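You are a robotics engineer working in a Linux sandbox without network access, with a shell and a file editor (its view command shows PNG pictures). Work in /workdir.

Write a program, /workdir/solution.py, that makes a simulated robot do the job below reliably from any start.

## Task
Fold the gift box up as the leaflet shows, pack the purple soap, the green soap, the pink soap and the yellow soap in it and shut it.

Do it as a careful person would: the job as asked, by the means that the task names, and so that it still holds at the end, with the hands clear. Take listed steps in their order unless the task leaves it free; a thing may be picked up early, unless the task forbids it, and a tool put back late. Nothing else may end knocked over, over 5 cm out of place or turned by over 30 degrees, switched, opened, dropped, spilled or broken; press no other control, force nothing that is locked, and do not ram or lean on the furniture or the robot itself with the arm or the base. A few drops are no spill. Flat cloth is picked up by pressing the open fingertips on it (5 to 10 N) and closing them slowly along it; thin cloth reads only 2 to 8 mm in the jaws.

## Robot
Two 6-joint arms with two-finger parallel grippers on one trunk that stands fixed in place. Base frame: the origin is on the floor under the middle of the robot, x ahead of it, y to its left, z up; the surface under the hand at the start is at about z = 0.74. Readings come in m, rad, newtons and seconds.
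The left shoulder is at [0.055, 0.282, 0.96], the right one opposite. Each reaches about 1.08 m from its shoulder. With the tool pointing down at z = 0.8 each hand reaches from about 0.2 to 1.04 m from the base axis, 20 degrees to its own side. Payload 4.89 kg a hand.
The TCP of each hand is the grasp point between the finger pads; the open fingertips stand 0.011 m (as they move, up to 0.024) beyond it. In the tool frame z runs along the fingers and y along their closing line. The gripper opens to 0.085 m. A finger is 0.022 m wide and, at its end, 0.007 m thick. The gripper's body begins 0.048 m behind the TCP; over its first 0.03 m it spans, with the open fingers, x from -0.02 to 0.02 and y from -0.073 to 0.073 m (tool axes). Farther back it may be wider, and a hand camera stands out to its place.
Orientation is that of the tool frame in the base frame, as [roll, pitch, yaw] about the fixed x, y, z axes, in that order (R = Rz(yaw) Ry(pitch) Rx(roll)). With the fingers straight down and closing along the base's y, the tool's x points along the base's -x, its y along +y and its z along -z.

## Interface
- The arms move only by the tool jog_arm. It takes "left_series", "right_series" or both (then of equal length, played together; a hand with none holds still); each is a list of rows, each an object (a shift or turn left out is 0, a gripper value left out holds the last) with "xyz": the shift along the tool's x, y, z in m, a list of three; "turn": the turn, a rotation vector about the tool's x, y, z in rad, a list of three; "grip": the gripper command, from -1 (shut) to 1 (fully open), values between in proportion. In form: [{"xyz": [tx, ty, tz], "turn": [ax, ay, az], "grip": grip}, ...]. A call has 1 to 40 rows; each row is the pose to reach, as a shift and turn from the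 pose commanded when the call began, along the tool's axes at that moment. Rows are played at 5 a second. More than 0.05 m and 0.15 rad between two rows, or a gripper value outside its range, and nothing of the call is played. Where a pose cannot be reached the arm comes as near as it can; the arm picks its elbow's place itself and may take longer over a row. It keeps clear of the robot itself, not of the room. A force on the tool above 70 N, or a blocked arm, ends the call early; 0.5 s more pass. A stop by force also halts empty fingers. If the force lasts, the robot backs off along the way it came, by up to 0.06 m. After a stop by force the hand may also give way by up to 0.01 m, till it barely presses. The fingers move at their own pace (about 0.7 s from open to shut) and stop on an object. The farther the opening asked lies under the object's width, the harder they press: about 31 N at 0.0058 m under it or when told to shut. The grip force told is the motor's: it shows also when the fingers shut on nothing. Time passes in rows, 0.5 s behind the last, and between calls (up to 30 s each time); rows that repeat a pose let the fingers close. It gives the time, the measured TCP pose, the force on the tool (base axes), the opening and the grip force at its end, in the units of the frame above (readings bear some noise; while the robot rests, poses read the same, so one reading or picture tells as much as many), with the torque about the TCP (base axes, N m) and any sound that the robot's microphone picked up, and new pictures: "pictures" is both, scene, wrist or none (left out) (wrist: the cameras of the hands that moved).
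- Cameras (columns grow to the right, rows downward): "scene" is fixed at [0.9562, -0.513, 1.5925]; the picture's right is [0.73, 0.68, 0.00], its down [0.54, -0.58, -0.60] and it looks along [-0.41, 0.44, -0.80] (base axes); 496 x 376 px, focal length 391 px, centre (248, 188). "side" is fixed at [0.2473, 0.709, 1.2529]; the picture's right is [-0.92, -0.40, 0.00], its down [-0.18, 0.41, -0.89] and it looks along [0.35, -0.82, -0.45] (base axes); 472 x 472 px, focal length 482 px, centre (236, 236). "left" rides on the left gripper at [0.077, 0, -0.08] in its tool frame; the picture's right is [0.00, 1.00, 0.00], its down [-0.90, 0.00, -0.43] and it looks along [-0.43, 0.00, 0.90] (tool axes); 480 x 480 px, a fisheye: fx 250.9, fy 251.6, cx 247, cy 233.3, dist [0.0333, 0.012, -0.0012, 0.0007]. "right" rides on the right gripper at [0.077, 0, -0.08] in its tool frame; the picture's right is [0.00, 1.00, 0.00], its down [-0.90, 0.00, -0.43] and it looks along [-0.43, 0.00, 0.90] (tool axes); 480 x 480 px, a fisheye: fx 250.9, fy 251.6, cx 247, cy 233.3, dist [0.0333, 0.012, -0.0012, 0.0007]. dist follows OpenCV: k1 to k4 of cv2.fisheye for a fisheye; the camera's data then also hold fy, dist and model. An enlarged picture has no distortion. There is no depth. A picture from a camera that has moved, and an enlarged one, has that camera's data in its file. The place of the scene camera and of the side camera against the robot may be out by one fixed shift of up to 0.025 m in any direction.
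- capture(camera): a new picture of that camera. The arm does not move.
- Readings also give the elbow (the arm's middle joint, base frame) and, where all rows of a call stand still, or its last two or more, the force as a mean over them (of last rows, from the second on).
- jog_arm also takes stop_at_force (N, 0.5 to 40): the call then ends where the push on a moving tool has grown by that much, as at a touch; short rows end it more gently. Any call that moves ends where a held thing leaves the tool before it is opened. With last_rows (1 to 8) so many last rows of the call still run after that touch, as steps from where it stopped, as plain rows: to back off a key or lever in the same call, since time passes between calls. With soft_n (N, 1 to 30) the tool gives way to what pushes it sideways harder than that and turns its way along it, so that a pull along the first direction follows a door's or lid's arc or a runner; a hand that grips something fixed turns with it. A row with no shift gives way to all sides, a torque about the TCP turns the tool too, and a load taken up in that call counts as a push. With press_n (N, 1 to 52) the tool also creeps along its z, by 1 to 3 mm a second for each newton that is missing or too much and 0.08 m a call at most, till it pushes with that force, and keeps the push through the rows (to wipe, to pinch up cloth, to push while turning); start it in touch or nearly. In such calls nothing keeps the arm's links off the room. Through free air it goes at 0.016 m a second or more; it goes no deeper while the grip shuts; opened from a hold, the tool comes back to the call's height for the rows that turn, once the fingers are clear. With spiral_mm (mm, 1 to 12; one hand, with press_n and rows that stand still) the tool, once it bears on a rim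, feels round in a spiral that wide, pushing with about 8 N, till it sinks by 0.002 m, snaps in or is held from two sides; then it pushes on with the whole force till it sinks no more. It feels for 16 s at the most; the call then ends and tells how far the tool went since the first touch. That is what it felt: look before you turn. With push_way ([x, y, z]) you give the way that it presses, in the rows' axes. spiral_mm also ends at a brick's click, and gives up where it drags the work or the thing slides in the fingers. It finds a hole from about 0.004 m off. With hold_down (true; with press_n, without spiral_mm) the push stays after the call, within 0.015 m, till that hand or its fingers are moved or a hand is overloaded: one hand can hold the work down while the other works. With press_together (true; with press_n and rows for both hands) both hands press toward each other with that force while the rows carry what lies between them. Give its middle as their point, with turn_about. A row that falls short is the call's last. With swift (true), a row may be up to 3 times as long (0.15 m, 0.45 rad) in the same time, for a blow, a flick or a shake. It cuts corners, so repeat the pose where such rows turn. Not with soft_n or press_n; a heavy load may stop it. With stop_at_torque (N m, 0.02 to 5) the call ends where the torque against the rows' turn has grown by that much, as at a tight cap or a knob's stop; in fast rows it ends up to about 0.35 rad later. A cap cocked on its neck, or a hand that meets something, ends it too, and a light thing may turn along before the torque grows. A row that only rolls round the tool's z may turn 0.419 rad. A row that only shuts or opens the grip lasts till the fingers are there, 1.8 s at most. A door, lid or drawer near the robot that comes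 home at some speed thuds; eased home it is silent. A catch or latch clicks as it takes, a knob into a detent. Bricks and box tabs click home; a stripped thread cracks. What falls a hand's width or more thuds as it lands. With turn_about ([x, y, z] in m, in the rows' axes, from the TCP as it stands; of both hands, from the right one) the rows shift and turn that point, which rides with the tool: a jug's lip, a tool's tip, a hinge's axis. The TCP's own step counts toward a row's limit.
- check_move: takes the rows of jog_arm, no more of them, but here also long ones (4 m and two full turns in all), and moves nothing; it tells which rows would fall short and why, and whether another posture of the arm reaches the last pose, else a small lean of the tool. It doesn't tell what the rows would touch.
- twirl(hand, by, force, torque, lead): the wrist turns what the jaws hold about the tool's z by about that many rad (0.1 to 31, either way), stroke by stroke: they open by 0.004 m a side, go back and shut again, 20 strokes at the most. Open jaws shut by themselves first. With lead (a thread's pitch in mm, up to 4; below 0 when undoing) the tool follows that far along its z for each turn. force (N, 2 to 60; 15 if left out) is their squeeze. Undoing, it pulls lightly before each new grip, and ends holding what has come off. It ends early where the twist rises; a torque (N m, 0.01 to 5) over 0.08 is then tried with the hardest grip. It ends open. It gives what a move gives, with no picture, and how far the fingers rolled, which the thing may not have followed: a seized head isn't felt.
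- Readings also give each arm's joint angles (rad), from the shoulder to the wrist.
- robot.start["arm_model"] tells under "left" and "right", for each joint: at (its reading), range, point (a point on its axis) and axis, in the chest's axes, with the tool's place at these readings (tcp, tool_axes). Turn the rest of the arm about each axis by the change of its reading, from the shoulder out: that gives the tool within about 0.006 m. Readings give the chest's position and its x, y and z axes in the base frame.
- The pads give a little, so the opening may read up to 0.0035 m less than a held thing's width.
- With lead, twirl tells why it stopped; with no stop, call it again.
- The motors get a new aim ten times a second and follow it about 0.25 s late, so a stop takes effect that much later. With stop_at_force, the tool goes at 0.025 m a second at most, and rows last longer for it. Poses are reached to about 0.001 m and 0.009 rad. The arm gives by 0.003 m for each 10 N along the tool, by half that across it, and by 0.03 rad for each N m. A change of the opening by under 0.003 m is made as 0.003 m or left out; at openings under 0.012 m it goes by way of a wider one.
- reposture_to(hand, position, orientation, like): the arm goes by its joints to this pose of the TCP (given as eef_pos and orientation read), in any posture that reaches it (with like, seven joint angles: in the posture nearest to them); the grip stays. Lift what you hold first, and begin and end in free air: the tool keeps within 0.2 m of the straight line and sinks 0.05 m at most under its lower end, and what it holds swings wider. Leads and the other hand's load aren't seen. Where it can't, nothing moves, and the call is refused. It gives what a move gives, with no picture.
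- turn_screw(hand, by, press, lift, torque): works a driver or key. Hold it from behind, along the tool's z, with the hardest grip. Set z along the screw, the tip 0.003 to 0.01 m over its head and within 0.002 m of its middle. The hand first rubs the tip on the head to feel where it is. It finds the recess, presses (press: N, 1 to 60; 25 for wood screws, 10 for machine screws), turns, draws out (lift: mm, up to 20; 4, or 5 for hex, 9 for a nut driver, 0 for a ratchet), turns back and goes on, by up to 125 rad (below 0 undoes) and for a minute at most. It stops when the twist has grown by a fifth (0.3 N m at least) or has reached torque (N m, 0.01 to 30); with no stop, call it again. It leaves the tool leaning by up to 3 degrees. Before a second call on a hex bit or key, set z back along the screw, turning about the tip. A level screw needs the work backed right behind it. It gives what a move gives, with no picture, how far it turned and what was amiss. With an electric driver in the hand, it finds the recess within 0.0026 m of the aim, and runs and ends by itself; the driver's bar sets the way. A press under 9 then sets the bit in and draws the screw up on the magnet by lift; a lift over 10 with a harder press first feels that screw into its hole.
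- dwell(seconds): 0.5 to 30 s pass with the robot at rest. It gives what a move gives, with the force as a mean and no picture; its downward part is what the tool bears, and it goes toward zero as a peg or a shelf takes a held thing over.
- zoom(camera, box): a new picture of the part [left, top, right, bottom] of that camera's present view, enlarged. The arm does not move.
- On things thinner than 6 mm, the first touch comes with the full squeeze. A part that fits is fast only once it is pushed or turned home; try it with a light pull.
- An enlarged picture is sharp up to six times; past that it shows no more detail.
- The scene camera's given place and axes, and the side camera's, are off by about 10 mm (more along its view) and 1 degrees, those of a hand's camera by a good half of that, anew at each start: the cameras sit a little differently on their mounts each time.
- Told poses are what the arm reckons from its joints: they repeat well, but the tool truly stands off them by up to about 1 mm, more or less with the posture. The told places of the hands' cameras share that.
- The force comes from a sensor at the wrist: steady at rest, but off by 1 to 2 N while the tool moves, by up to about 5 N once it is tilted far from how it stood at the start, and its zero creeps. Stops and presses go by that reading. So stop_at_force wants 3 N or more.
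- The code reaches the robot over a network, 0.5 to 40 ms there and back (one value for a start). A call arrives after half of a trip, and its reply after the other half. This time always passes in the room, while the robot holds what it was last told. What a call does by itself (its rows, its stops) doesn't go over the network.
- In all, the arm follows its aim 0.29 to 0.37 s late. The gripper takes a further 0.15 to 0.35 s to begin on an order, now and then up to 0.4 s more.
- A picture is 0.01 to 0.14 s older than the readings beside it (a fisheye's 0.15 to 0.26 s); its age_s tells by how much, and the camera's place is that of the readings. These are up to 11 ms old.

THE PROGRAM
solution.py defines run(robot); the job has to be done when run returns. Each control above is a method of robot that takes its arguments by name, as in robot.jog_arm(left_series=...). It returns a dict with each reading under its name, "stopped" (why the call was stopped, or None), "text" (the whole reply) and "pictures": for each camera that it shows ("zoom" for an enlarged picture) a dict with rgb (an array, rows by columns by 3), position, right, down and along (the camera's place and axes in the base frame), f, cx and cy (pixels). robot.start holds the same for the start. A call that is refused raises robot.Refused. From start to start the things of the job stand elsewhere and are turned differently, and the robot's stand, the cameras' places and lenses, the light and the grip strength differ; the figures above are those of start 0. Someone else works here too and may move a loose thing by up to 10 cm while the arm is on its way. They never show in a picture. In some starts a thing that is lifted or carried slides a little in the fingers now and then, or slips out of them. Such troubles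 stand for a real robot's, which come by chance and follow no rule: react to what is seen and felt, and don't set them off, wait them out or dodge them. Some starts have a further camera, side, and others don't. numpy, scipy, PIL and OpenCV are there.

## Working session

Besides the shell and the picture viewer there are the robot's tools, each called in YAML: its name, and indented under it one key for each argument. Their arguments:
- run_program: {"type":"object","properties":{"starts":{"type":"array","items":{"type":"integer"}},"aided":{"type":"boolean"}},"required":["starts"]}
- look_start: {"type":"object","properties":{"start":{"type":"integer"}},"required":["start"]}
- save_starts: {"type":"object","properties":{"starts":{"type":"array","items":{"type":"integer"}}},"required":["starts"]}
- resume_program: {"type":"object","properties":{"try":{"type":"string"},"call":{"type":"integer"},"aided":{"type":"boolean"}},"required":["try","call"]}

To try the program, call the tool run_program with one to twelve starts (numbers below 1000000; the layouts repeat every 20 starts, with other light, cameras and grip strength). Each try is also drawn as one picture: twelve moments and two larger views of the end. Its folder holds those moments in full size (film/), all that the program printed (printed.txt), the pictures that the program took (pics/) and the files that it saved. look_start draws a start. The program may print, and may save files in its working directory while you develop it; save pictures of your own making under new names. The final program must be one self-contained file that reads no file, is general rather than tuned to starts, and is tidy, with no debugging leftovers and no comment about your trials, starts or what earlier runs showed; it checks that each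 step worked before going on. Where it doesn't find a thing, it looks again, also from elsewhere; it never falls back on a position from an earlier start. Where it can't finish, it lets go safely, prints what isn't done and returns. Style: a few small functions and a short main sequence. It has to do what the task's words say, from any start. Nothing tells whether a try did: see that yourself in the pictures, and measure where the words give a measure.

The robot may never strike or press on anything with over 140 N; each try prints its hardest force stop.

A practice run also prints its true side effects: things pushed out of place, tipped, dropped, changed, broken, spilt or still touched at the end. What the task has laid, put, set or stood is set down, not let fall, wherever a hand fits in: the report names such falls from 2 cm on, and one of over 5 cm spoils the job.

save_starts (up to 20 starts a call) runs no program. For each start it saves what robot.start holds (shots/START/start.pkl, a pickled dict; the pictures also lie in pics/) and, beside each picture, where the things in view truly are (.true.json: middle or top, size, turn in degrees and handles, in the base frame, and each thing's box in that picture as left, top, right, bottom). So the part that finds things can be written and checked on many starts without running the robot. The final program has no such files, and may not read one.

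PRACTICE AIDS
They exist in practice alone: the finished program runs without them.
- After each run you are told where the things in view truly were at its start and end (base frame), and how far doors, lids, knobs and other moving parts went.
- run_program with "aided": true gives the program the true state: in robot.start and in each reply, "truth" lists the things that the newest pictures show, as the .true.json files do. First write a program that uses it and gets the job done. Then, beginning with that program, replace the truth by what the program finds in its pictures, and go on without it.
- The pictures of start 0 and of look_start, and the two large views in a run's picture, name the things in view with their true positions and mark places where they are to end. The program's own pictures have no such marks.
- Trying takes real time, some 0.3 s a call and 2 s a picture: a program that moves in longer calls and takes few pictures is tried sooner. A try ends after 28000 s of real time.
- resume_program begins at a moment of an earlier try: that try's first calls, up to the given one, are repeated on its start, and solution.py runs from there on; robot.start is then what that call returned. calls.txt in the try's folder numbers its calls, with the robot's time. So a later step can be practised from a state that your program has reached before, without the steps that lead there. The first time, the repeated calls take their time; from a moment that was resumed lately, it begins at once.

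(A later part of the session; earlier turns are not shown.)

View /workdir/dev/t.png

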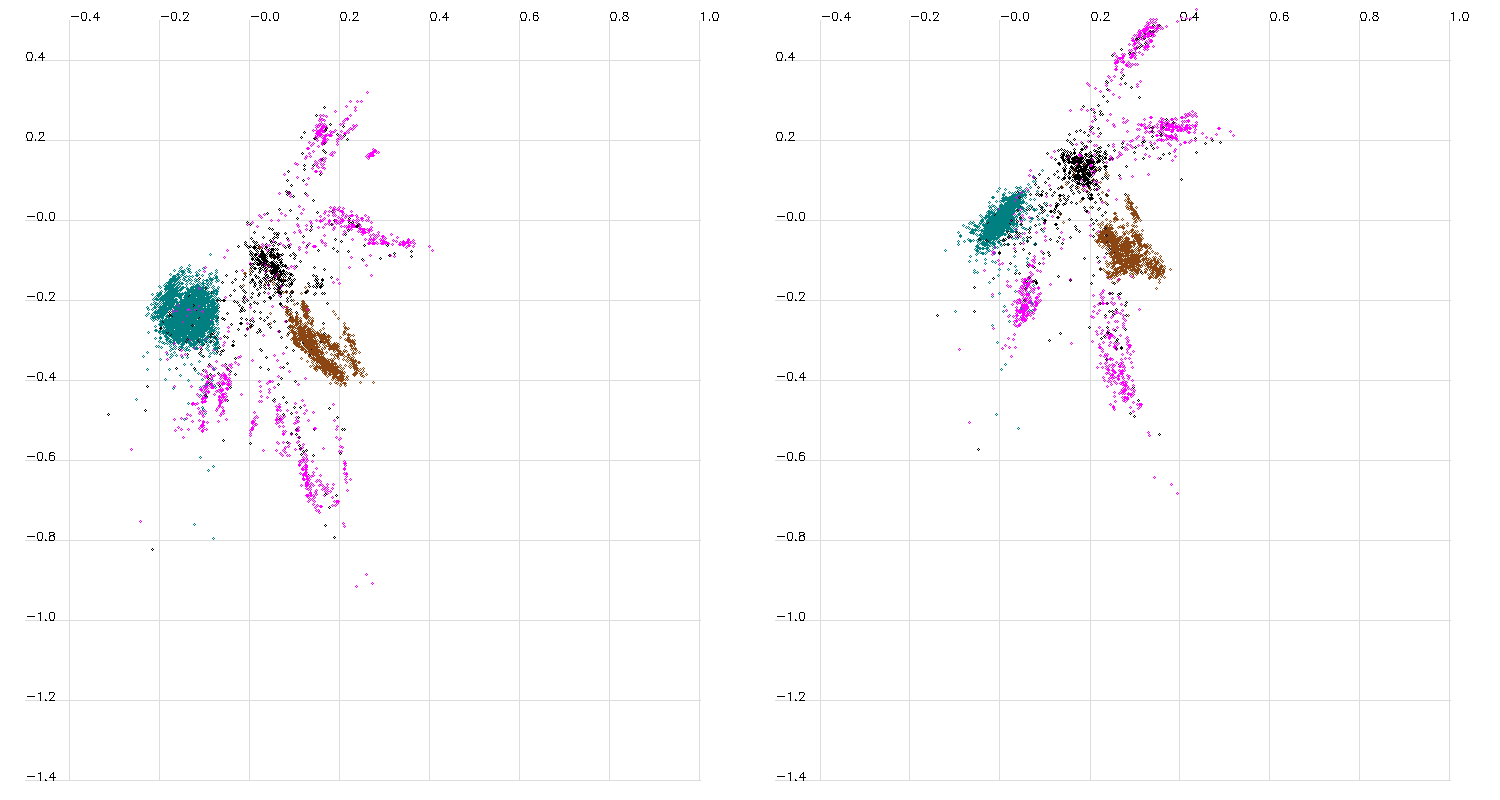

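View /workdir/dev/t2.png

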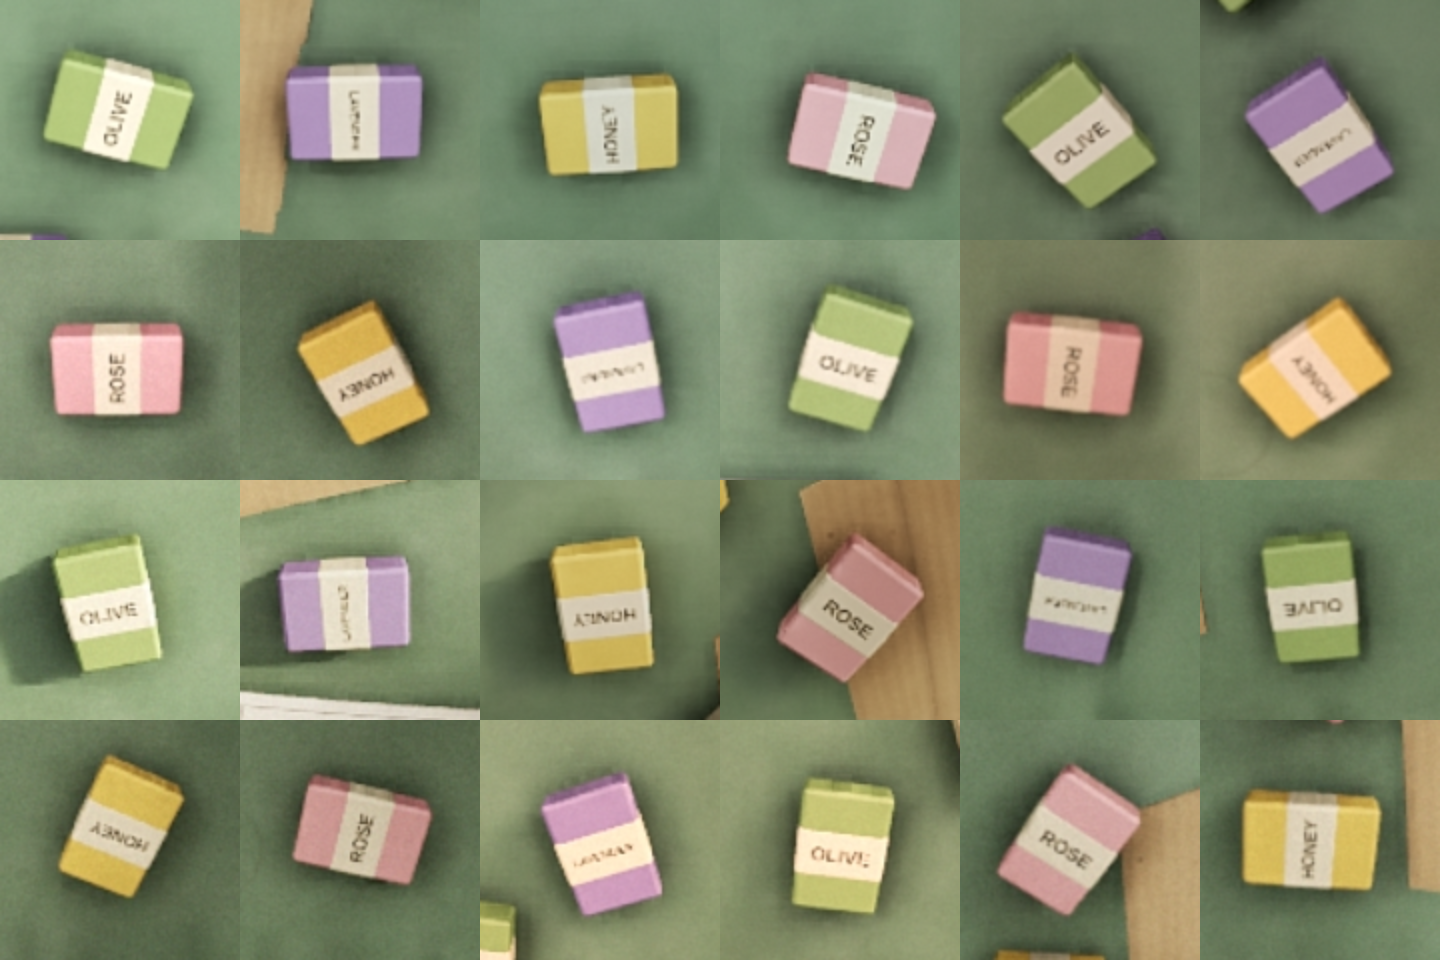

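```bash
cd /workdir && ls && ls dev
```

```text
__pycache__
dev
pics
runs
shots
solution.py
start0
all0.png
all1.png
base.py
blank.png
build.sh
debug.py
e1.py
e10.py
e11.py
e12.py
e13.py
e14.py
e15.py
e16.py
e17.py
e18.py
e2.py
e3.py
e4.py
e5.py
e6.py
e7.py
e8.py
e9.py
fold.py
geom.py
last.sh
leaf.png
lib.py
motion.py
ortho.png
stats.py
t.png
t2.png
truth.py
view.py
```

```bash
cd /workdir && cat dev/motion.py dev/debug.py dev/fold.py dev/build.sh dev/last.sh
```

```text
import numpy as np
import cv2
from scipy.optimize import least_squares
from scipy.spatial.transform import Rotation as Rot

TABLE = 0.74
TIP = 24.0
U, V, UP = np.eye(3)


class Failed(Exception):
    """A step that could not be done."""


def vec(*values):
    return np.array(values, float)


def sind(angle):
    return np.sin(np.radians(angle))


def cosd(angle):
    return np.cos(np.radians(angle))


def tool_axes(z, x):
    z = z / np.linalg.norm(z)
    x = x - z * (x @ z)
    x = x / np.linalg.norm(x)
    return Rot.from_matrix(np.stack([x, np.cross(z, x), z], 1))


def grip_for(opening):
    return float(np.clip(opening / 42.5 - 1, -1, 1))


class Frame:
    """Millimetres on the table: u across the box (toward the robot), v toward the lid, z up."""

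    def __init__(self, x, y, heading, z=TABLE):
        v = vec(cosd(heading), sind(heading), 0)
        u = np.cross(v, UP)
        self.heading = heading
        self.origin = vec(x, y, z)
        self.axes = np.stack([u if u[0] <= 0 else -u, v, UP], 1)

    def world(self, points):
        return self.origin + np.asarray(points, float) @ self.axes.T / 1000

    def local(self, points):
        return (points - self.origin) @ self.axes * 1000

    def pose(self, tip, camera, lean=(0, 0, 0), opening=None):
        """The hand with its shut fingertips at tip, its camera toward camera, leaning by lean (degrees)."""
        lean = np.asarray(lean, float)
        angle = np.linalg.norm(lean)
        back = UP * cosd(angle) + lean * sind(angle) / max(angle, 1e-9)
        rot = tool_axes(-self.axes @ back, self.axes @ camera)
        return self.world(tip) - rot.apply([0, 0, TIP / 1000]), rot, opening


class Arms:
    """Moves the hands through poses given in the base frame and keeps the newest readings."""

    def __init__(self, robot):
        self.robot = robot
        self.now = dict(robot.start)

    def call(self, name, **arguments):
        reply = getattr(self.robot, name)(**arguments)
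        self.now.update(reply)
        return reply

    def pose(self, hand):
        return vec(*self.now[hand + '_eef_pos']), Rot.from_euler('xyz', self.now[hand + '_orientation'])

    def tip(self, hand):
        position, rot = self.pose(hand)
        return position + rot.apply([0, 0, TIP / 1000])

    def force(self, hand):
        return vec(*self.now[hand + '_contact_force'])

    def gap(self, hand):
        return 1000 * self.now[hand + '_finger_gap']

    def rows(self, paths, step):
        last = {hand: self.pose(hand) for hand in paths}
        rows = {hand: [] for hand in paths}
        for i in range(max(map(len, paths.values()))):
            goal = {hand: path[min(i, len(path) - 1)] for hand, path in paths.items()}
            turn = {hand: (last[hand][1].inv() * goal[hand][1]).as_rotvec() for hand in paths}
            count = 1 + int(max(max(np.linalg.norm(goal[hand][0] - last[hand][0]) * 1000 / step,
                                    np.linalg.norm(turn[hand]) / 0.14) for hand in paths))
            for hand, (position, rot) in last.items():
                rows[hand] += [(position + (goal[hand][0] - position) * k, rot * Rot.from_rotvec(turn[hand] * k),
                                goal[hand][2]) for k in np.arange(1, count + 1) / count]
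            last = {hand: pose[:2] for hand, pose in goal.items()}
        return rows

    def move(self, paths, step=40, **options):
        """Plays a list of poses for each hand, step mm a row at most; tells why it stopped, if it did."""
        rows = self.rows(paths, step)
        base = {hand: self.pose(hand) for hand in paths}
        while any(rows.values()):
            count = min(40, *(next((i for i, row in enumerate(rows[hand]) if (base[hand][1].inv() * row[1]).magnitude() > 2.6),
                                   len(rows[hand])) for hand in rows))
            series = {}
            for hand, (origin, axes) in base.items():
                series[hand + '_series'] = [
                    dict(xyz=axes.inv().apply(position - origin).tolist(), turn=(axes.inv() * rot).as_rotvec().tolist(),
                         **({} if opening is None else {'grip': grip_for(opening)}))
                    for position, rot, opening in rows[hand][:count]]
            stopped = self.call('jog_arm', **series, **options)['stopped']
            if stopped:
                return stopped
            base = {hand: rows[hand][count - 1][:2] for hand in rows}
            rows = {hand: rows[hand][count:] for hand in rows}
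        return None

    def go(self, hand, *poses, **options):
        return self.move({hand: poses}, **options)

    def shift(self, hand, *offsets, opening=None, **options):
        position, rot = self.pose(hand)
        return self.go(hand, *[(position + offset / 1000, rot, opening) for offset in offsets], **options)

    def press(self, hand, way, newtons, rows, **options):
        way = self.pose(hand)[1].inv().apply(way).tolist()
        self.call('jog_arm', **{hand + '_series': [{}] * rows}, press_n=newtons, push_way=way, **options)

    def grip(self, hand, opening):
        self.call('jog_arm', **{hand + '_series': [{'grip': grip_for(opening)}]})

    def wait(self, seconds):
        while seconds >= 0.5:
            self.call('dwell', seconds=float(min(seconds, 30)))
            seconds -= 30

import json
LOG = open('log.txt', 'w', buffering=1)
np.set_printoptions(suppress=True, linewidth=200)
TRUTH = {}
STATE = {'n': 0, 'calls': 0}
def log(*a): print(*a, file=LOG)
def save(name, pic):
    cv2.imwrite(name + '.png', pic['rgb'][..., ::-1])
    json.dump({k: (v.tolist() if hasattr(v, 'tolist') else v) for k, v in pic.items() if k != 'rgb'}, open(name + '.json', 'w'))
def take(rd):
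    for t in rd.get('truth', []) or []:
        TRUTH[t['name']] = dict(t, t=rd.get('t'))
_call = Arms.call
def call(self, name, **a):
    rd = _call(self, name, **a); STATE['calls'] += 1
    rd.setdefault('t', self.now['t']); take(rd)
    for l in rd['text'].split('\n'):
        if any(w in l for w in ('sound', 'click', 'thud', 'short', 'crack')): log('      !! #%d %s' % (STATE['calls'], l[:160]))
    if rd['stopped'] and 'as much as was asked' not in rd['stopped']: log('      !! #%d %s' % (STATE['calls'], rd['stopped'][:160]))
    return rd
Arms.call = call
def angles(t=None):
    ab = lambda k: ''.join(w[0] for w in k[9:].split()).upper() if k not in ('gift box lid flap', 'gift box lid') else k[9:].split()[-1]
    b = TRUTH.get('gift box', {})
    return ' '.join('%s=%g%s' % (ab(k), round(v['now']), '' if t is None or v['t'] == t else '?') for k, v in sorted(TRUTH.items()) if 'now' in v and abs(v['now']) > 0.6) + ' | %s %s t%s' % (b.get('centre'), b.get('yaw'), b.get('tilt'))
def st(arms, box, h, tag=''):
    log('#%d %5.1f' % (STATE['calls'], arms.now['t']), tag, h[0], 'tip', np.round(box.local(arms.tip(h)), 1), 'F', np.round(arms.force(h) @ box.axes, 1), 'gap %.1f' % arms.gap(h))
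def shot(arms, tag, *cams):
    t0 = arms.now['t']
    for c in cams:
        rd = arms.call('capture', camera=c)
        save('v%02d_%s' % (STATE['n'], c), rd['pictures'][c])
    for v in TRUTH.values():
        if v['t'] is not None and v['t'] >= t0: v['t'] = t0
    log('   v%02d' % STATE['n'], tag, angles(t0)); STATE['n'] += 1
def true_box():
    b = TRUTH['gift box']
    return Frame(b['centre'][0], b['centre'][1], b['yaw'] + 90)
def dproject(pic, P):
    P = np.atleast_2d(P) - np.array(pic['position'])
    x, y, z = P @ np.array(pic['right']), P @ np.array(pic['down']), P @ np.array(pic['along'])
    if pic.get('model') == 'fisheye':
        r = np.hypot(x, y) + 1e-12
        th = np.arctan2(r, z); k = pic['dist']
        td = th * (1 + k[0] * th**2 + k[1] * th**4 + k[2] * th**6 + k[3] * th**8)
        return np.stack([pic['cx'] + pic['f'] * td * x / r, pic['cy'] + pic['fy'] * td * y / r], -1)
    return np.stack([pic['cx'] + pic['f'] * x / z, pic['cy'] + pic['f'] * y / z], -1)
def zshot(arms, cam, point, half, tag='', pic=None):
    pic = pic or arms.call('capture', camera=cam)['pictures'][cam]
    h, w = pic['rgb'].shape[:2]
    c = np.clip(dproject(pic, point)[0], half, [w - half, h - half])
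    rd = arms.call('zoom', camera=cam, box=[int(c[0] - half), int(c[1] - half), int(c[0] + half), int(c[1] + half)])
    save('v%02d_z%s' % (STATE['n'], cam), rd['pictures']['zoom'])
    log('   v%02d zoom' % STATE['n'], tag); STATE['n'] += 1
    return pic


ROLL = 20


def hold_down(arms, box, hand, u, v, side, lean=30):
    """Pins the card to the table at (u, v) with the shut fingertips, the hand leaning to its side."""
    def at(z):
        return box.pose(vec(u, v, z), side, side * lean, 0)
    arms.go(hand, at(130), at(14))
    arms.go(hand, at(-4), stop_at_force=4)
    arms.press(hand, -UP, 25, 6, hold_down=True)


def retire(arms, box, hand, side):
    """Takes the hand up and out of the way, to its own side."""
    tip = box.local(arms.tip(hand))
    arms.shift(hand, UP * max(20, 130 - tip[2]))


def corner_at(box, point, side, roll=ROLL, opening=0):
    """The hand leaning to its side, with the lowest corner of its fingertips at point."""
    return box.pose(point + 11 * (UP * sind(roll) - side * cosd(roll)), side, side * roll, opening)


def catch_edge(arms, box, hand, edge, out, side):
    """Presses the back of a finger against the edge of a flat panel."""
    start = edge + out * 10
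    arms.go(hand, corner_at(box, start + UP * 80, side), corner_at(box, start + UP * 6, side))
    arms.go(hand, corner_at(box, start - UP * 5, side), step=2, stop_at_force=3)
    way, push = -box.axes @ out, 7.5
    for _ in range(3):
        arms.shift(hand, way * push, way * push, way * push, step=2)
        force = -arms.force(hand) @ way
        st(arms, box, hand, 'edge')
        if force > 5:
            return True
        push = min(4, (8 - force) * 0.6)
    return False


def lift_edge(arms, box, hand, hinge, out, length, side, top=55):
    """Drags the edge of a flat panel up by friction, so that it stays raised."""
    catch_edge(arms, box, hand, hinge + out * length, out, side)
    def arc(angle):
        radius = length - min(1, angle / 15)
        return box.axes @ (out * (radius * cosd(angle) - length) + UP * radius * sind(angle))
    arms.shift(hand, *[arc(a) for a in np.linspace(0, top, 15)[1:]], step=8)
    st(arms, box, hand, 'arc')
    arms.go(hand, corner_at(box, hinge + out * (length + 20) + UP * length * sind(top), side))


def finger_at(angle, length):
    """Where the shut fingertips stand (reach from the hinge, height) to bear on a panel at this angle."""
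    if angle <= 90:
        return length * cosd(angle) + 13.3, max(2, length * sind(angle) - 19)
    radius = length - 14
    corner = (12.5, 7) if angle < 132 else (6.3, 0)
    return radius * cosd(angle) + 0.8 * sind(angle) + corner[0], 0.8 + radius * sind(angle) - 0.8 * cosd(angle) - corner[1]


def fold_over(arms, box, hand, hinge, out, length, side, start, top, seconds):
    def at(reach, z):
        return corner_at(box, hinge + out * reach + UP * z, side)
    sweep = [at(*finger_at(a, length)) for a in np.linspace(start, top, 1 + int((top - start) / 8))]
    arms.go(hand, at(length + 20, finger_at(start, length)[1]), *sweep, step=12)
    st(arms, box, hand, 'over')
    shot(arms, 'over', hand)
    arms.wait(seconds)
    st(arms, box, hand, 'held')
    back = [at(*finger_at(a, length)) for a in np.linspace(top, 90, 5)]
    arms.go(hand, *back, at(45, length - 10), at(45, 95), step=15)


def fold_ear(arms, box, hand, su, sv, top, seconds):
    hinge = vec(86 * su, 77 * sv, 14)
    def at(angle, z=0):
        along, normal = vec(-su * sind(angle), sv * cosd(angle), 0), vec(su * cosd(angle), sv * sind(angle), 0)
        half = max(11 * abs(normal[1]) + 6.3 * abs(normal[0]), 7 * abs(normal[1]) + 12.5 * abs(normal[0]))
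        return box.pose(hinge + 38 * along + (half + 0.8) * normal + UP * z, V * sv, opening=0)
    arms.go(hand, at(-35, 70), at(-35))
    arms.go(hand, *[at(a) for a in np.linspace(-20, top, 16)], step=12)
    st(arms, box, hand, 'ear')
    shot(arms, 'ear', hand)
    arms.wait(seconds)
    arms.go(hand, *[at(a) for a in np.linspace(top, 60, 8)], at(60, 70), step=20)


def pinch_side(arms, box, hand, su, v, side, lean=30):
    """Takes a side wall from above, which keeps it upright and the box in place."""
    def at(u, z, opening):
        return box.pose(vec(u * su, v, z), side, side * lean, opening)
    arms.go(hand, at(90, 90, 45), at(90, 25, 45))
    arms.go(hand, at(86, 25, 45))
    arms.grip(hand, 0)
    st(arms, box, hand, 'pinch')


def let_go(arms, hand, opening=40):
    arms.grip(hand, opening)
    arms.shift(hand, UP * 70)


def chain_edge(wall, bend):
    """Reach from the front crease and height of the inner wall's edge."""
    return sum(length * vec(cosd(angle), sind(angle)) for length, angle in
               ((52.1, wall), (4.8, wall + bend / 2), (49.9, wall + bend)))


def open_at(box, point, camera, lean, opening):
    """The hand with the middle between its fingertips at point; opened fingers are shorter."""
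    position, rot, _ = box.pose(point, camera, lean)
    shorter = 0.89 * (54.8 - np.sqrt(55 ** 2 - (opening / 2 - 5) ** 2))
    return position + rot.apply([0, 0, shorter / 1000]), rot, opening
#!/bin/bash
cd /workdir/dev; cat "$@" > ../solution.py; python3 -m py_compile ../solution.py
#!/bin/bash
cd /workdir; d=$(ls -d runs/* | tail -1); echo $d; cat $d/log.txt; date
```

```bash
cd /workdir && for f in e8 e9 e11 e12 e13 e16 e17 e18; do echo "#### $f"; cat dev/$f.py; done
```

```text
#### e8

def run(robot):
    arms = Arms(robot); take(robot.start)
    front, back = 'left', 'right'
    shot(arms, 'begin', back); box = true_box()
    for su, hold in ((-1, 120), (1, 40)):
        hinge = vec(86 * su, 25, 0)
        lift_edge(arms, box, back, hinge, U * su, 52, V)
        shot(arms, 'lifted', back); box = true_box()
        fold_over(arms, box, back, hinge, U * su, 52, V, 20, 140, hold)
        shot(arms, 'side', back)
    for su in (-1, 1):
        fold_ear(arms, box, back, su, 1, 160, 3)
        shot(arms, 'ear done', back)
    arms.go(back, box.pose(vec(0, 150, 170), V, V * 30))
    retire(arms, box, front, -V)
    arms.go(front, box.pose(vec(0, -140, 170), -V))
    shot(arms, 'swap', front); box = true_box()
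    hold_down(arms, box, back, 0, 15, V); st(arms, box, back, 'hold')
    for su in (-1, 1):
        fold_ear(arms, box, front, su, -1, 160, 3)
        shot(arms, 'ear done', front)
    arms.go(front, corner_at(box, vec(0, -200, 100), U))
    shot(arms, 'ears', front, back, 'scene', 'side')
#### e9

def run(robot):
    arms = Arms(robot); take(robot.start)
    front, back = 'left', 'right'
    shot(arms, 'begin', back); box = true_box()
    arms.go(back, box.pose(vec(60, 120, 120), V))
    retire(arms, box, front, -V)
    for sv, holder, worker in ((1, front, back), (-1, back, front)):
        for su in (sv, -sv):
            pinch_side(arms, box, holder, su, -35 * sv, -V * sv)
            shot(arms, 'pinched', worker)
            fold_ear(arms, box, worker, su, sv, 158, 5)
            let_go(arms, holder)
            shot(arms, 'ear done', worker); box = true_box()
        arms.move({worker: [box.pose(vec(-86 * sv, 60 * sv, 110), V * sv, V * sv * 30, 45)], holder: [box.pose(vec(-86 * sv, -130 * sv, 110), -V * sv, opening=0)]})
    arms.go(front, corner_at(box, vec(0, -200, 100), U))
    hold_down(arms, box, back, 0, 25, V); st(arms, box, back, 'hold')
    shot(arms, 'ears', front, back); box = true_box()
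    hand = front
    catch_edge(arms, box, hand, vec(0, -186.3, 0), -V, U)
    last = chain_edge(0, 0)
    for stage in ([(0, 5), (0, 12), (0, 20), (5, 27)], [(12, 35), (20, 42)], [(28, 49), (35, 55)]):
        arms.shift(hand, *[box.axes @ vec(0, *((chain_edge(*a) - last) * (-1, 1))) for a in stage], step=8)
        last = chain_edge(*stage[-1])
        st(arms, box, hand, 'chain %s' % (stage[-1],)); shot(arms, 'chain', hand)
    for v, z, roll in ((-112, 72, 14), (-85, 66, 7), (-64, 58, 0)):
        arms.go(hand, corner_at(box, vec(0, v, z), U, roll), step=10, stop_at_force=15)
        st(arms, box, hand, 'over'); shot(arms, 'over', back)
#### e11

def run(robot):
    arms = Arms(robot); take(robot.start)
    front, back = 'left', 'right'
    shot(arms, 'begin', back); box = true_box()
    arms.go(front, open_at(box, vec(35, -76.5, 25), U, U * 25, 12), step=8); st(arms, box, front, 'aside')
    retire(arms, box, back, V)
    def at(z): return box.pose(vec(-50, -77, z), V, -U * 5, 0)
    arms.go(back, at(110), at(66))
    shot(arms, 'above', back, 'scene', 'side')
    arms.go(back, at(45), step=3, stop_at_force=5); st(arms, box, back, 'touch')
    for n in (10, 20, 30):
        arms.press(back, -UP, n, 6, hold_down=True); st(arms, box, back, 'press %d' % n); shot(arms, '', back)
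    arms.grip(front, 0); st(arms, box, front, 'shut'); st(arms, box, back, 'shut'); shot(arms, '', back)
    log(arms.now['left_grasp_force'])
    arms.shift(back, UP * 40); shot(arms, 'top free', back)
    arms.grip(front, 30); shot(arms, 'open', back)
#### e12

def run(robot):
    arms = Arms(robot); take(robot.start)
    front, back = 'left', 'right'
    shot(arms, 'begin', back); box = true_box()
    st(arms, box, back, 'begin')
    arms.grip(front, 13); st(arms, box, front, 'loose'); st(arms, box, back, 'loose'); shot(arms, 'loose', back)
    arms.grip(front, 0); st(arms, box, front, 'shut'); st(arms, box, back, 'shut'); shot(arms, 'shut', back)
    arms.press(back, -UP, 45, 6, hold_down=True); st(arms, box, back, 'press 45'); shot(arms, '', back)
    arms.grip(front, 13); st(arms, box, front, 'loose'); st(arms, box, back, 'loose'); shot(arms, 'loose', back)
    arms.shift(back, UP * 40); shot(arms, 'top free', back)
    arms.grip(front, 30); shot(arms, 'open', back)
#### e13

def run(robot):
    arms = Arms(robot); take(robot.start)
    front, back = 'left', 'right'
    shot(arms, 'begin', back); box = true_box()
    arms.shift(front, UP * 90)
    arms.go(back, corner_at(box, vec(60, 260, 120), V))
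    hold_down(arms, box, front, 0, 160, -V, 20); st(arms, box, front, 'hold')
    shot(arms, 'held', back); box = true_box()
    for su in (1, -1):
        hinge = vec(82.5 * su, 228, 0)
        lift_edge(arms, box, back, hinge, U * su, 44.5, V)
        shot(arms, 'lifted', back)
        fold_over(arms, box, back, hinge, U * su, 44.5, V, 20, 155, 5)
        shot(arms, 'wing', back); box = true_box()
    hinge = vec(0, 283.6, 0)
    arms.go(back, corner_at(box, vec(0, 330, 110), U))
    lift_edge(arms, box, back, hinge, V, 44, U)
    shot(arms, 'lifted', back)
    fold_over(arms, box, back, hinge, V, 44, U, 20, 165, 10)
    shot(arms, 'flap', back, 'scene', 'side')
#### e16

def turned(box, pose, point, degrees):
    turn = Rot.from_rotvec(np.cross(box.axes @ V, UP) * np.radians(degrees))
    pivot = box.world(point)
    return pivot + turn.apply(pose[0] - pivot), turn * pose[1], pose[2]


def ray(angle):
    return vec(0, cosd(angle), sind(angle))


def run(robot):
    arms = Arms(robot); take(robot.start)
    front, back = 'left', 'right'
    shot(arms, 'begin', back); box = true_box()
    hinge = vec(0, 283.6, 0)
    fold_over(arms, box, back, hinge, V, 44, U, 20, 104, 0.5)
    shot(arms, 'flap', back)
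    arms.shift(front, UP * 110)
    hold_down(arms, box, front, -35, -10, -V, 28); st(arms, box, front, 'hold')
    def wing(r, opening): return open_at(box, vec(82.5, 215, 22) + r * ray(45), V, V * 45, opening)
    arms.go(back, wing(110, 30), wing(0, 30)); arms.grip(back, 0); st(arms, box, back, 'wing')
    crease = vec(0, 79.5, 0.8)
    arms.go(back, *[turned(box, wing(0, 0), crease, b) for b in np.linspace(0, 89, 16)[1:]], step=15)
    st(arms, box, back, 'raised'); st(arms, box, front, 'raised'); shot(arms, '', front)
    arms.wait(5)
    arms.go(back, *[turned(box, wing(0, 0), crease, b) for b in np.linspace(89, 35, 8)], step=20)
    arms.grip(back, 30)
    arms.go(back, turned(box, wing(80, 30), crease, 35)); shot(arms, 'let go', front, back)
    arms.shift(front, UP * 120)
    arms.go(back, (vec(0.62, -0.42, 1.05), tool_axes(-UP, vec(-1, 0, 0)), 85))
    soaps = [('left', 0.632, 0.318, -167, 33, -26), ('left', 0.743, 0.394, -17, -33, -26), ('right', 0.761, -0.334, 36, 33, 31), ('right', 0.61, -0.435, -143, -33, 31)]
    for hand, x, y, yaw, u, v in soaps:
        x_axis = vec(cosd(yaw), sind(yaw), 0); x_axis *= -np.sign(x_axis[0])
        def above(z, opening): return vec(x, y, TABLE + (z + 20.5) / 1000), tool_axes(-UP, x_axis), opening
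        high = 230 if hand == back else 120
        arms.go(hand, above(high, 70), above(60, 70), above(8, 70)); arms.grip(hand, 0)
        def at(z, opening=None): return box.world(vec(u, v, z + 20.5)), box.pose(UP, U)[1], opening
        arms.go(hand, above(high, None), at(high), at(30))
        arms.go(hand, at(10), step=4); st(arms, box, hand, 'down')
        arms.grip(hand, 48)
        arms.go(hand, at(high)); shot(arms, 'placed', hand); box = true_box()
        if u < 0:
            arms.go(hand, box.pose(vec(0, -200 if hand == front else 330, high), U))
    log('packed at call', STATE['calls'])
    close(arms, box, front, back)


def close(arms, box, front, back):
    def behind(wall, lid, lean, r=100):
        normal = ray(wall + lid - 90)
        reach = 0.8 + 11 * abs(normal @ ray(-lean))
        return box.pose(vec(0, 79.5, 0.8) + 52.2 * ray(wall) + r * ray(wall + lid) + reach * normal, V, V * lean, 0)
    def on_flap(lid, flap, r=24, lean=22):
        point = vec(0, 79.5, 53) + 151.9 * ray(90 + lid) + r * ray(90 + lid + flap) + 0.8 * ray(lid + flap)
        return box.pose(point - 11 * ray(lean), -V, -V * lean, 0)
    def backstop(v, z): return corner_at(box, vec(0, v + 19, z - 11), V, 30)
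    arms.go(front, box.pose(vec(0, -170, 170), -V, -V * 22, 0))
    arms.go(back, box.pose(vec(0, 350, 200), V, V * 30, 0), box.pose(vec(0, 340, 30), V, V * 40, 0), behind(14, 0, 40, 118))
    arms.go(back, *[behind(w, 0, 45, 118 - (w - 14) * 18 / 76) for w in np.linspace(14, 90, 7)], *[behind(90, a, 45) for a in np.linspace(0, 62, 6)], step=15)
    st(arms, box, back, 'swung'); shot(arms, '', 'scene', front)
    arms.go(front, on_flap(62, 0, 50), *[on_flap(62, f) for f in (20, 45, 72)], step=10)
    st(arms, box, front, 'flap'); shot(arms, '', 'scene', back)
    arms.go(back, box.pose(vec(0, 40, 150), V, V * 40, 0), backstop(115, 110), backstop(110, 42), step=25)
    shot(arms, 'left', back, 'scene')
    arms.go(back, backstop(80.5, 42), step=6)
    st(arms, box, back, 'backstop'); st(arms, box, front, 'flap'); shot(arms, '', 'scene', back)
    for stage in (((63, 90), (64, 105)), ((68, 105), (72, 105)), ((75, 105), (78, 104))):
        arms.go(front, *[on_flap(*s) for s in stage], step=5)
        st(arms, box, front, 'tuck %s' % (stage[-1],)); st(arms, box, back, ''); shot(arms, '', 'scene', front)
    arms.shift(front, box.axes @ vec(0, -20, 3), box.axes @ vec(0, -20, 60), step=8); shot(arms, 'left', 'scene', front)
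    def top(z): return box.pose(vec(0, -55, z), -V, -V * 10, 0)
    arms.go(front, top(115), top(56.5), step=10); st(arms, box, front, 'top'); shot(arms, '', 'scene', front)
    arms.wait(10)
    arms.shift(front, UP * 100, step=10); shot(arms, 'free', 'scene', front)
    arms.shift(back, box.axes @ vec(0, 25, 0), box.axes @ vec(0, 25, 100), step=10); shot(arms, 'free', 'scene', 'side', back)
    arms.wait(30); shot(arms, 'later', 'scene', 'side', back)
#### e17

def turned(box, pose, point, degrees):
    turn = Rot.from_rotvec(np.cross(box.axes @ V, UP) * np.radians(degrees))
    pivot = box.world(point)
    return pivot + turn.apply(pose[0] - pivot), turn * pose[1], pose[2]


def ray(angle):
    return vec(0, cosd(angle), sind(angle))


def run(robot):
    arms = Arms(robot); take(robot.start)
    front, back = 'left', 'right'
    shot(arms, 'begin', back); box = true_box()
    soaps = [('left', 0.632, 0.318, -167, 33, -26), ('left', 0.743, 0.394, -17, -33, -26), ('right', 0.761, -0.334, 36, 33, 31), ('right', 0.61, -0.435, -143, -33, 31)]
    for hand, x, y, yaw, u, v in soaps:
        high = 230 if hand == back else 120
        def at(z, opening=None): return box.world(vec(u, v, z + 20.5)), box.pose(UP, U)[1], opening
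        def above(z, opening):
            x_axis = vec(cosd(yaw), sind(yaw), 0); x_axis *= -np.sign(x_axis[0])
            return vec(x, y, TABLE + (z + 20.5) / 1000), tool_axes(-UP, x_axis), opening
        for attempt in range(4):
            for z in (high, 70):
                arms.go(hand, above(z, 70))
                seen = [t for t in arms.call('capture', camera=hand)['truth'] if t['name'] == 'soap']
                t = min(seen, key=lambda t: np.hypot(t['centre'][0] - x, t['centre'][1] - y))
                x, y, yaw = t['centre'][0], t['centre'][1], t['yaw']; log('soap', z, t)
            arms.go(hand, above(70, 70), above(8, 70)); arms.grip(hand, 0); st(arms, box, hand, 'grip'); log(arms.now[hand + '_grasp_force'])
            if not arms.go(hand, above(high, None), at(high), at(30)):
                break
            st(arms, box, hand, 'lost'); log(arms.now['text'])
            arms.shift(hand, UP * 60)
        arms.go(hand, at(10), step=4); st(arms, box, hand, 'down')
        arms.grip(hand, 48)
        arms.go(hand, at(high)); shot(arms, 'placed', hand); box = true_box()
        if u < 0:
            arms.go(hand, box.pose(vec(0, -200 if hand == front else 330, high), U))
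    log('packed at call', STATE['calls'])
    close(arms, box, front, back)


def close(arms, box, front, back):
    def behind(wall, lid, lean, r=100):
        normal = ray(wall + lid - 90)
        reach = 0.8 + 11 * abs(normal @ ray(-lean))
        return box.pose(vec(0, 79.5, 0.8) + 52.2 * ray(wall) + r * ray(wall + lid) + reach * normal, V, V * lean, 0)
    def on_flap(lid, flap, r=24, lean=22):
        point = vec(0, 79.5, 53) + 151.9 * ray(90 + lid) + r * ray(90 + lid + flap) + 0.8 * ray(lid + flap)
        return box.pose(point - 11 * ray(lean), -V, -V * lean, 0)
    def backstop(v, z): return corner_at(box, vec(0, v + 19, z - 11), V, 30)
    arms.go(front, box.pose(vec(0, -170, 170), -V, -V * 22, 0))
    arms.go(back, box.pose(vec(0, 350, 200), V, V * 30, 0), box.pose(vec(0, 340, 30), V, V * 40, 0), behind(14, 0, 40, 118))
    arms.go(back, *[behind(w, 0, 45, 118 - (w - 14) * 18 / 76) for w in np.linspace(14, 90, 7)], *[behind(90, a, 45) for a in np.linspace(0, 62, 6)], step=15)
    st(arms, box, back, 'swung'); shot(arms, '', 'scene', front)
    arms.go(front, on_flap(62, 0, 50), *[on_flap(62, f) for f in (20, 45, 72)], step=10)
    st(arms, box, front, 'flap'); shot(arms, '', 'scene', back)
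    arms.go(back, box.pose(vec(0, 40, 150), V, V * 40, 0), backstop(115, 110), backstop(110, 42), step=25)
    shot(arms, 'left', back, 'scene')
    arms.go(back, backstop(80.5, 42), step=6)
    st(arms, box, back, 'backstop'); st(arms, box, front, 'flap'); shot(arms, '', 'scene', back)
    for stage in (((63, 90), (64, 105)), ((68, 105), (72, 105)), ((75, 105), (78, 104))):
        arms.go(front, *[on_flap(*s) for s in stage], step=5)
        st(arms, box, front, 'tuck %s' % (stage[-1],)); st(arms, box, back, ''); shot(arms, '', 'scene', front)
    arms.shift(front, box.axes @ vec(0, -20, 3), box.axes @ vec(0, -20, 60), step=8); shot(arms, 'left', 'scene', front)
    def top(z): return box.pose(vec(0, -55, z), -V, -V * 10, 0)
    arms.go(front, top(115), top(56.5), step=10); st(arms, box, front, 'top'); shot(arms, '', 'scene', front)
    arms.wait(10)
    arms.shift(front, UP * 100, step=10); shot(arms, 'free', 'scene', front)
    arms.shift(back, box.axes @ vec(0, 25, 0), box.axes @ vec(0, 25, 100), step=10); shot(arms, 'free', 'scene', 'side', back)
    arms.wait(30); shot(arms, 'later', 'scene', 'side', back)
#### e18

import pickle
def run(robot):
    arms = Arms(robot); take(robot.start)
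    data = []
    def snap(tag, hand):
        rd = arms.call('capture', camera=hand)
        data.append(dict(tag=tag, hand=hand, pic=rd['pictures'][hand], pos=arms.pose(hand)[0], rot=arms.pose(hand)[1].as_matrix(), truth=rd['truth'], gap=arms.gap(hand)))
    sides = {'left': 1, 'right': -1}
    for k, (x, y, z, camera) in enumerate(((0.58, 0.22, 1.08, (-1, 0)), (0.72, 0.22, 1.06, (0, 1)), (0.62, 0.22, 1.02, (0, -1)))):
        mid = lambda s: [(vec(0.66, 0.22 * s, 1.05), tool_axes(-UP, vec(-1, 0, 0)), 0)] if k == 2 else []
        arms.move({h: mid(s) + [(vec(x, y * s, z), tool_axes(-UP, vec(camera[0], camera[1] * s, 0)), 0)] for h, s in sides.items()})
        for h in sides: snap('survey%d' % k, h)
    box = true_box()
    def down(x, y, z, cx, cy): return vec(x, y, z), tool_axes(-UP, vec(cx, cy, 0)), 0
    arms.move({h: [down(0.56, 0.35 * s, 1.0, -1, 0)] for h, s in sides.items()})
    soaps = {tuple(t['centre'][:2]) for d in data for t in d['truth'] if t['name'] == 'soap'}
    for h, s in sides.items():
        p = box.world(vec(0, 40, 0))
        arms.go(h, down(p[0], p[1], 0.90, -1, 0)); snap('close', h)
        arms.go(h, down(p[0] - 0.02, p[1] + 0.05 * s, 0.88, 0, s)); snap('close', h)
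        for x, y in sorted(soaps):
            if (y - p[1]) * s > 0:
                arms.go(h, down(x - 0.02, y, 0.89, -1, 0)[:2] + (80,)); snap('soap', h)
        arms.go(h, down(0.56, 0.35 * s, 1.0, -1, 0))
    pickle.dump(data, open('data.pkl', 'wb'))
```

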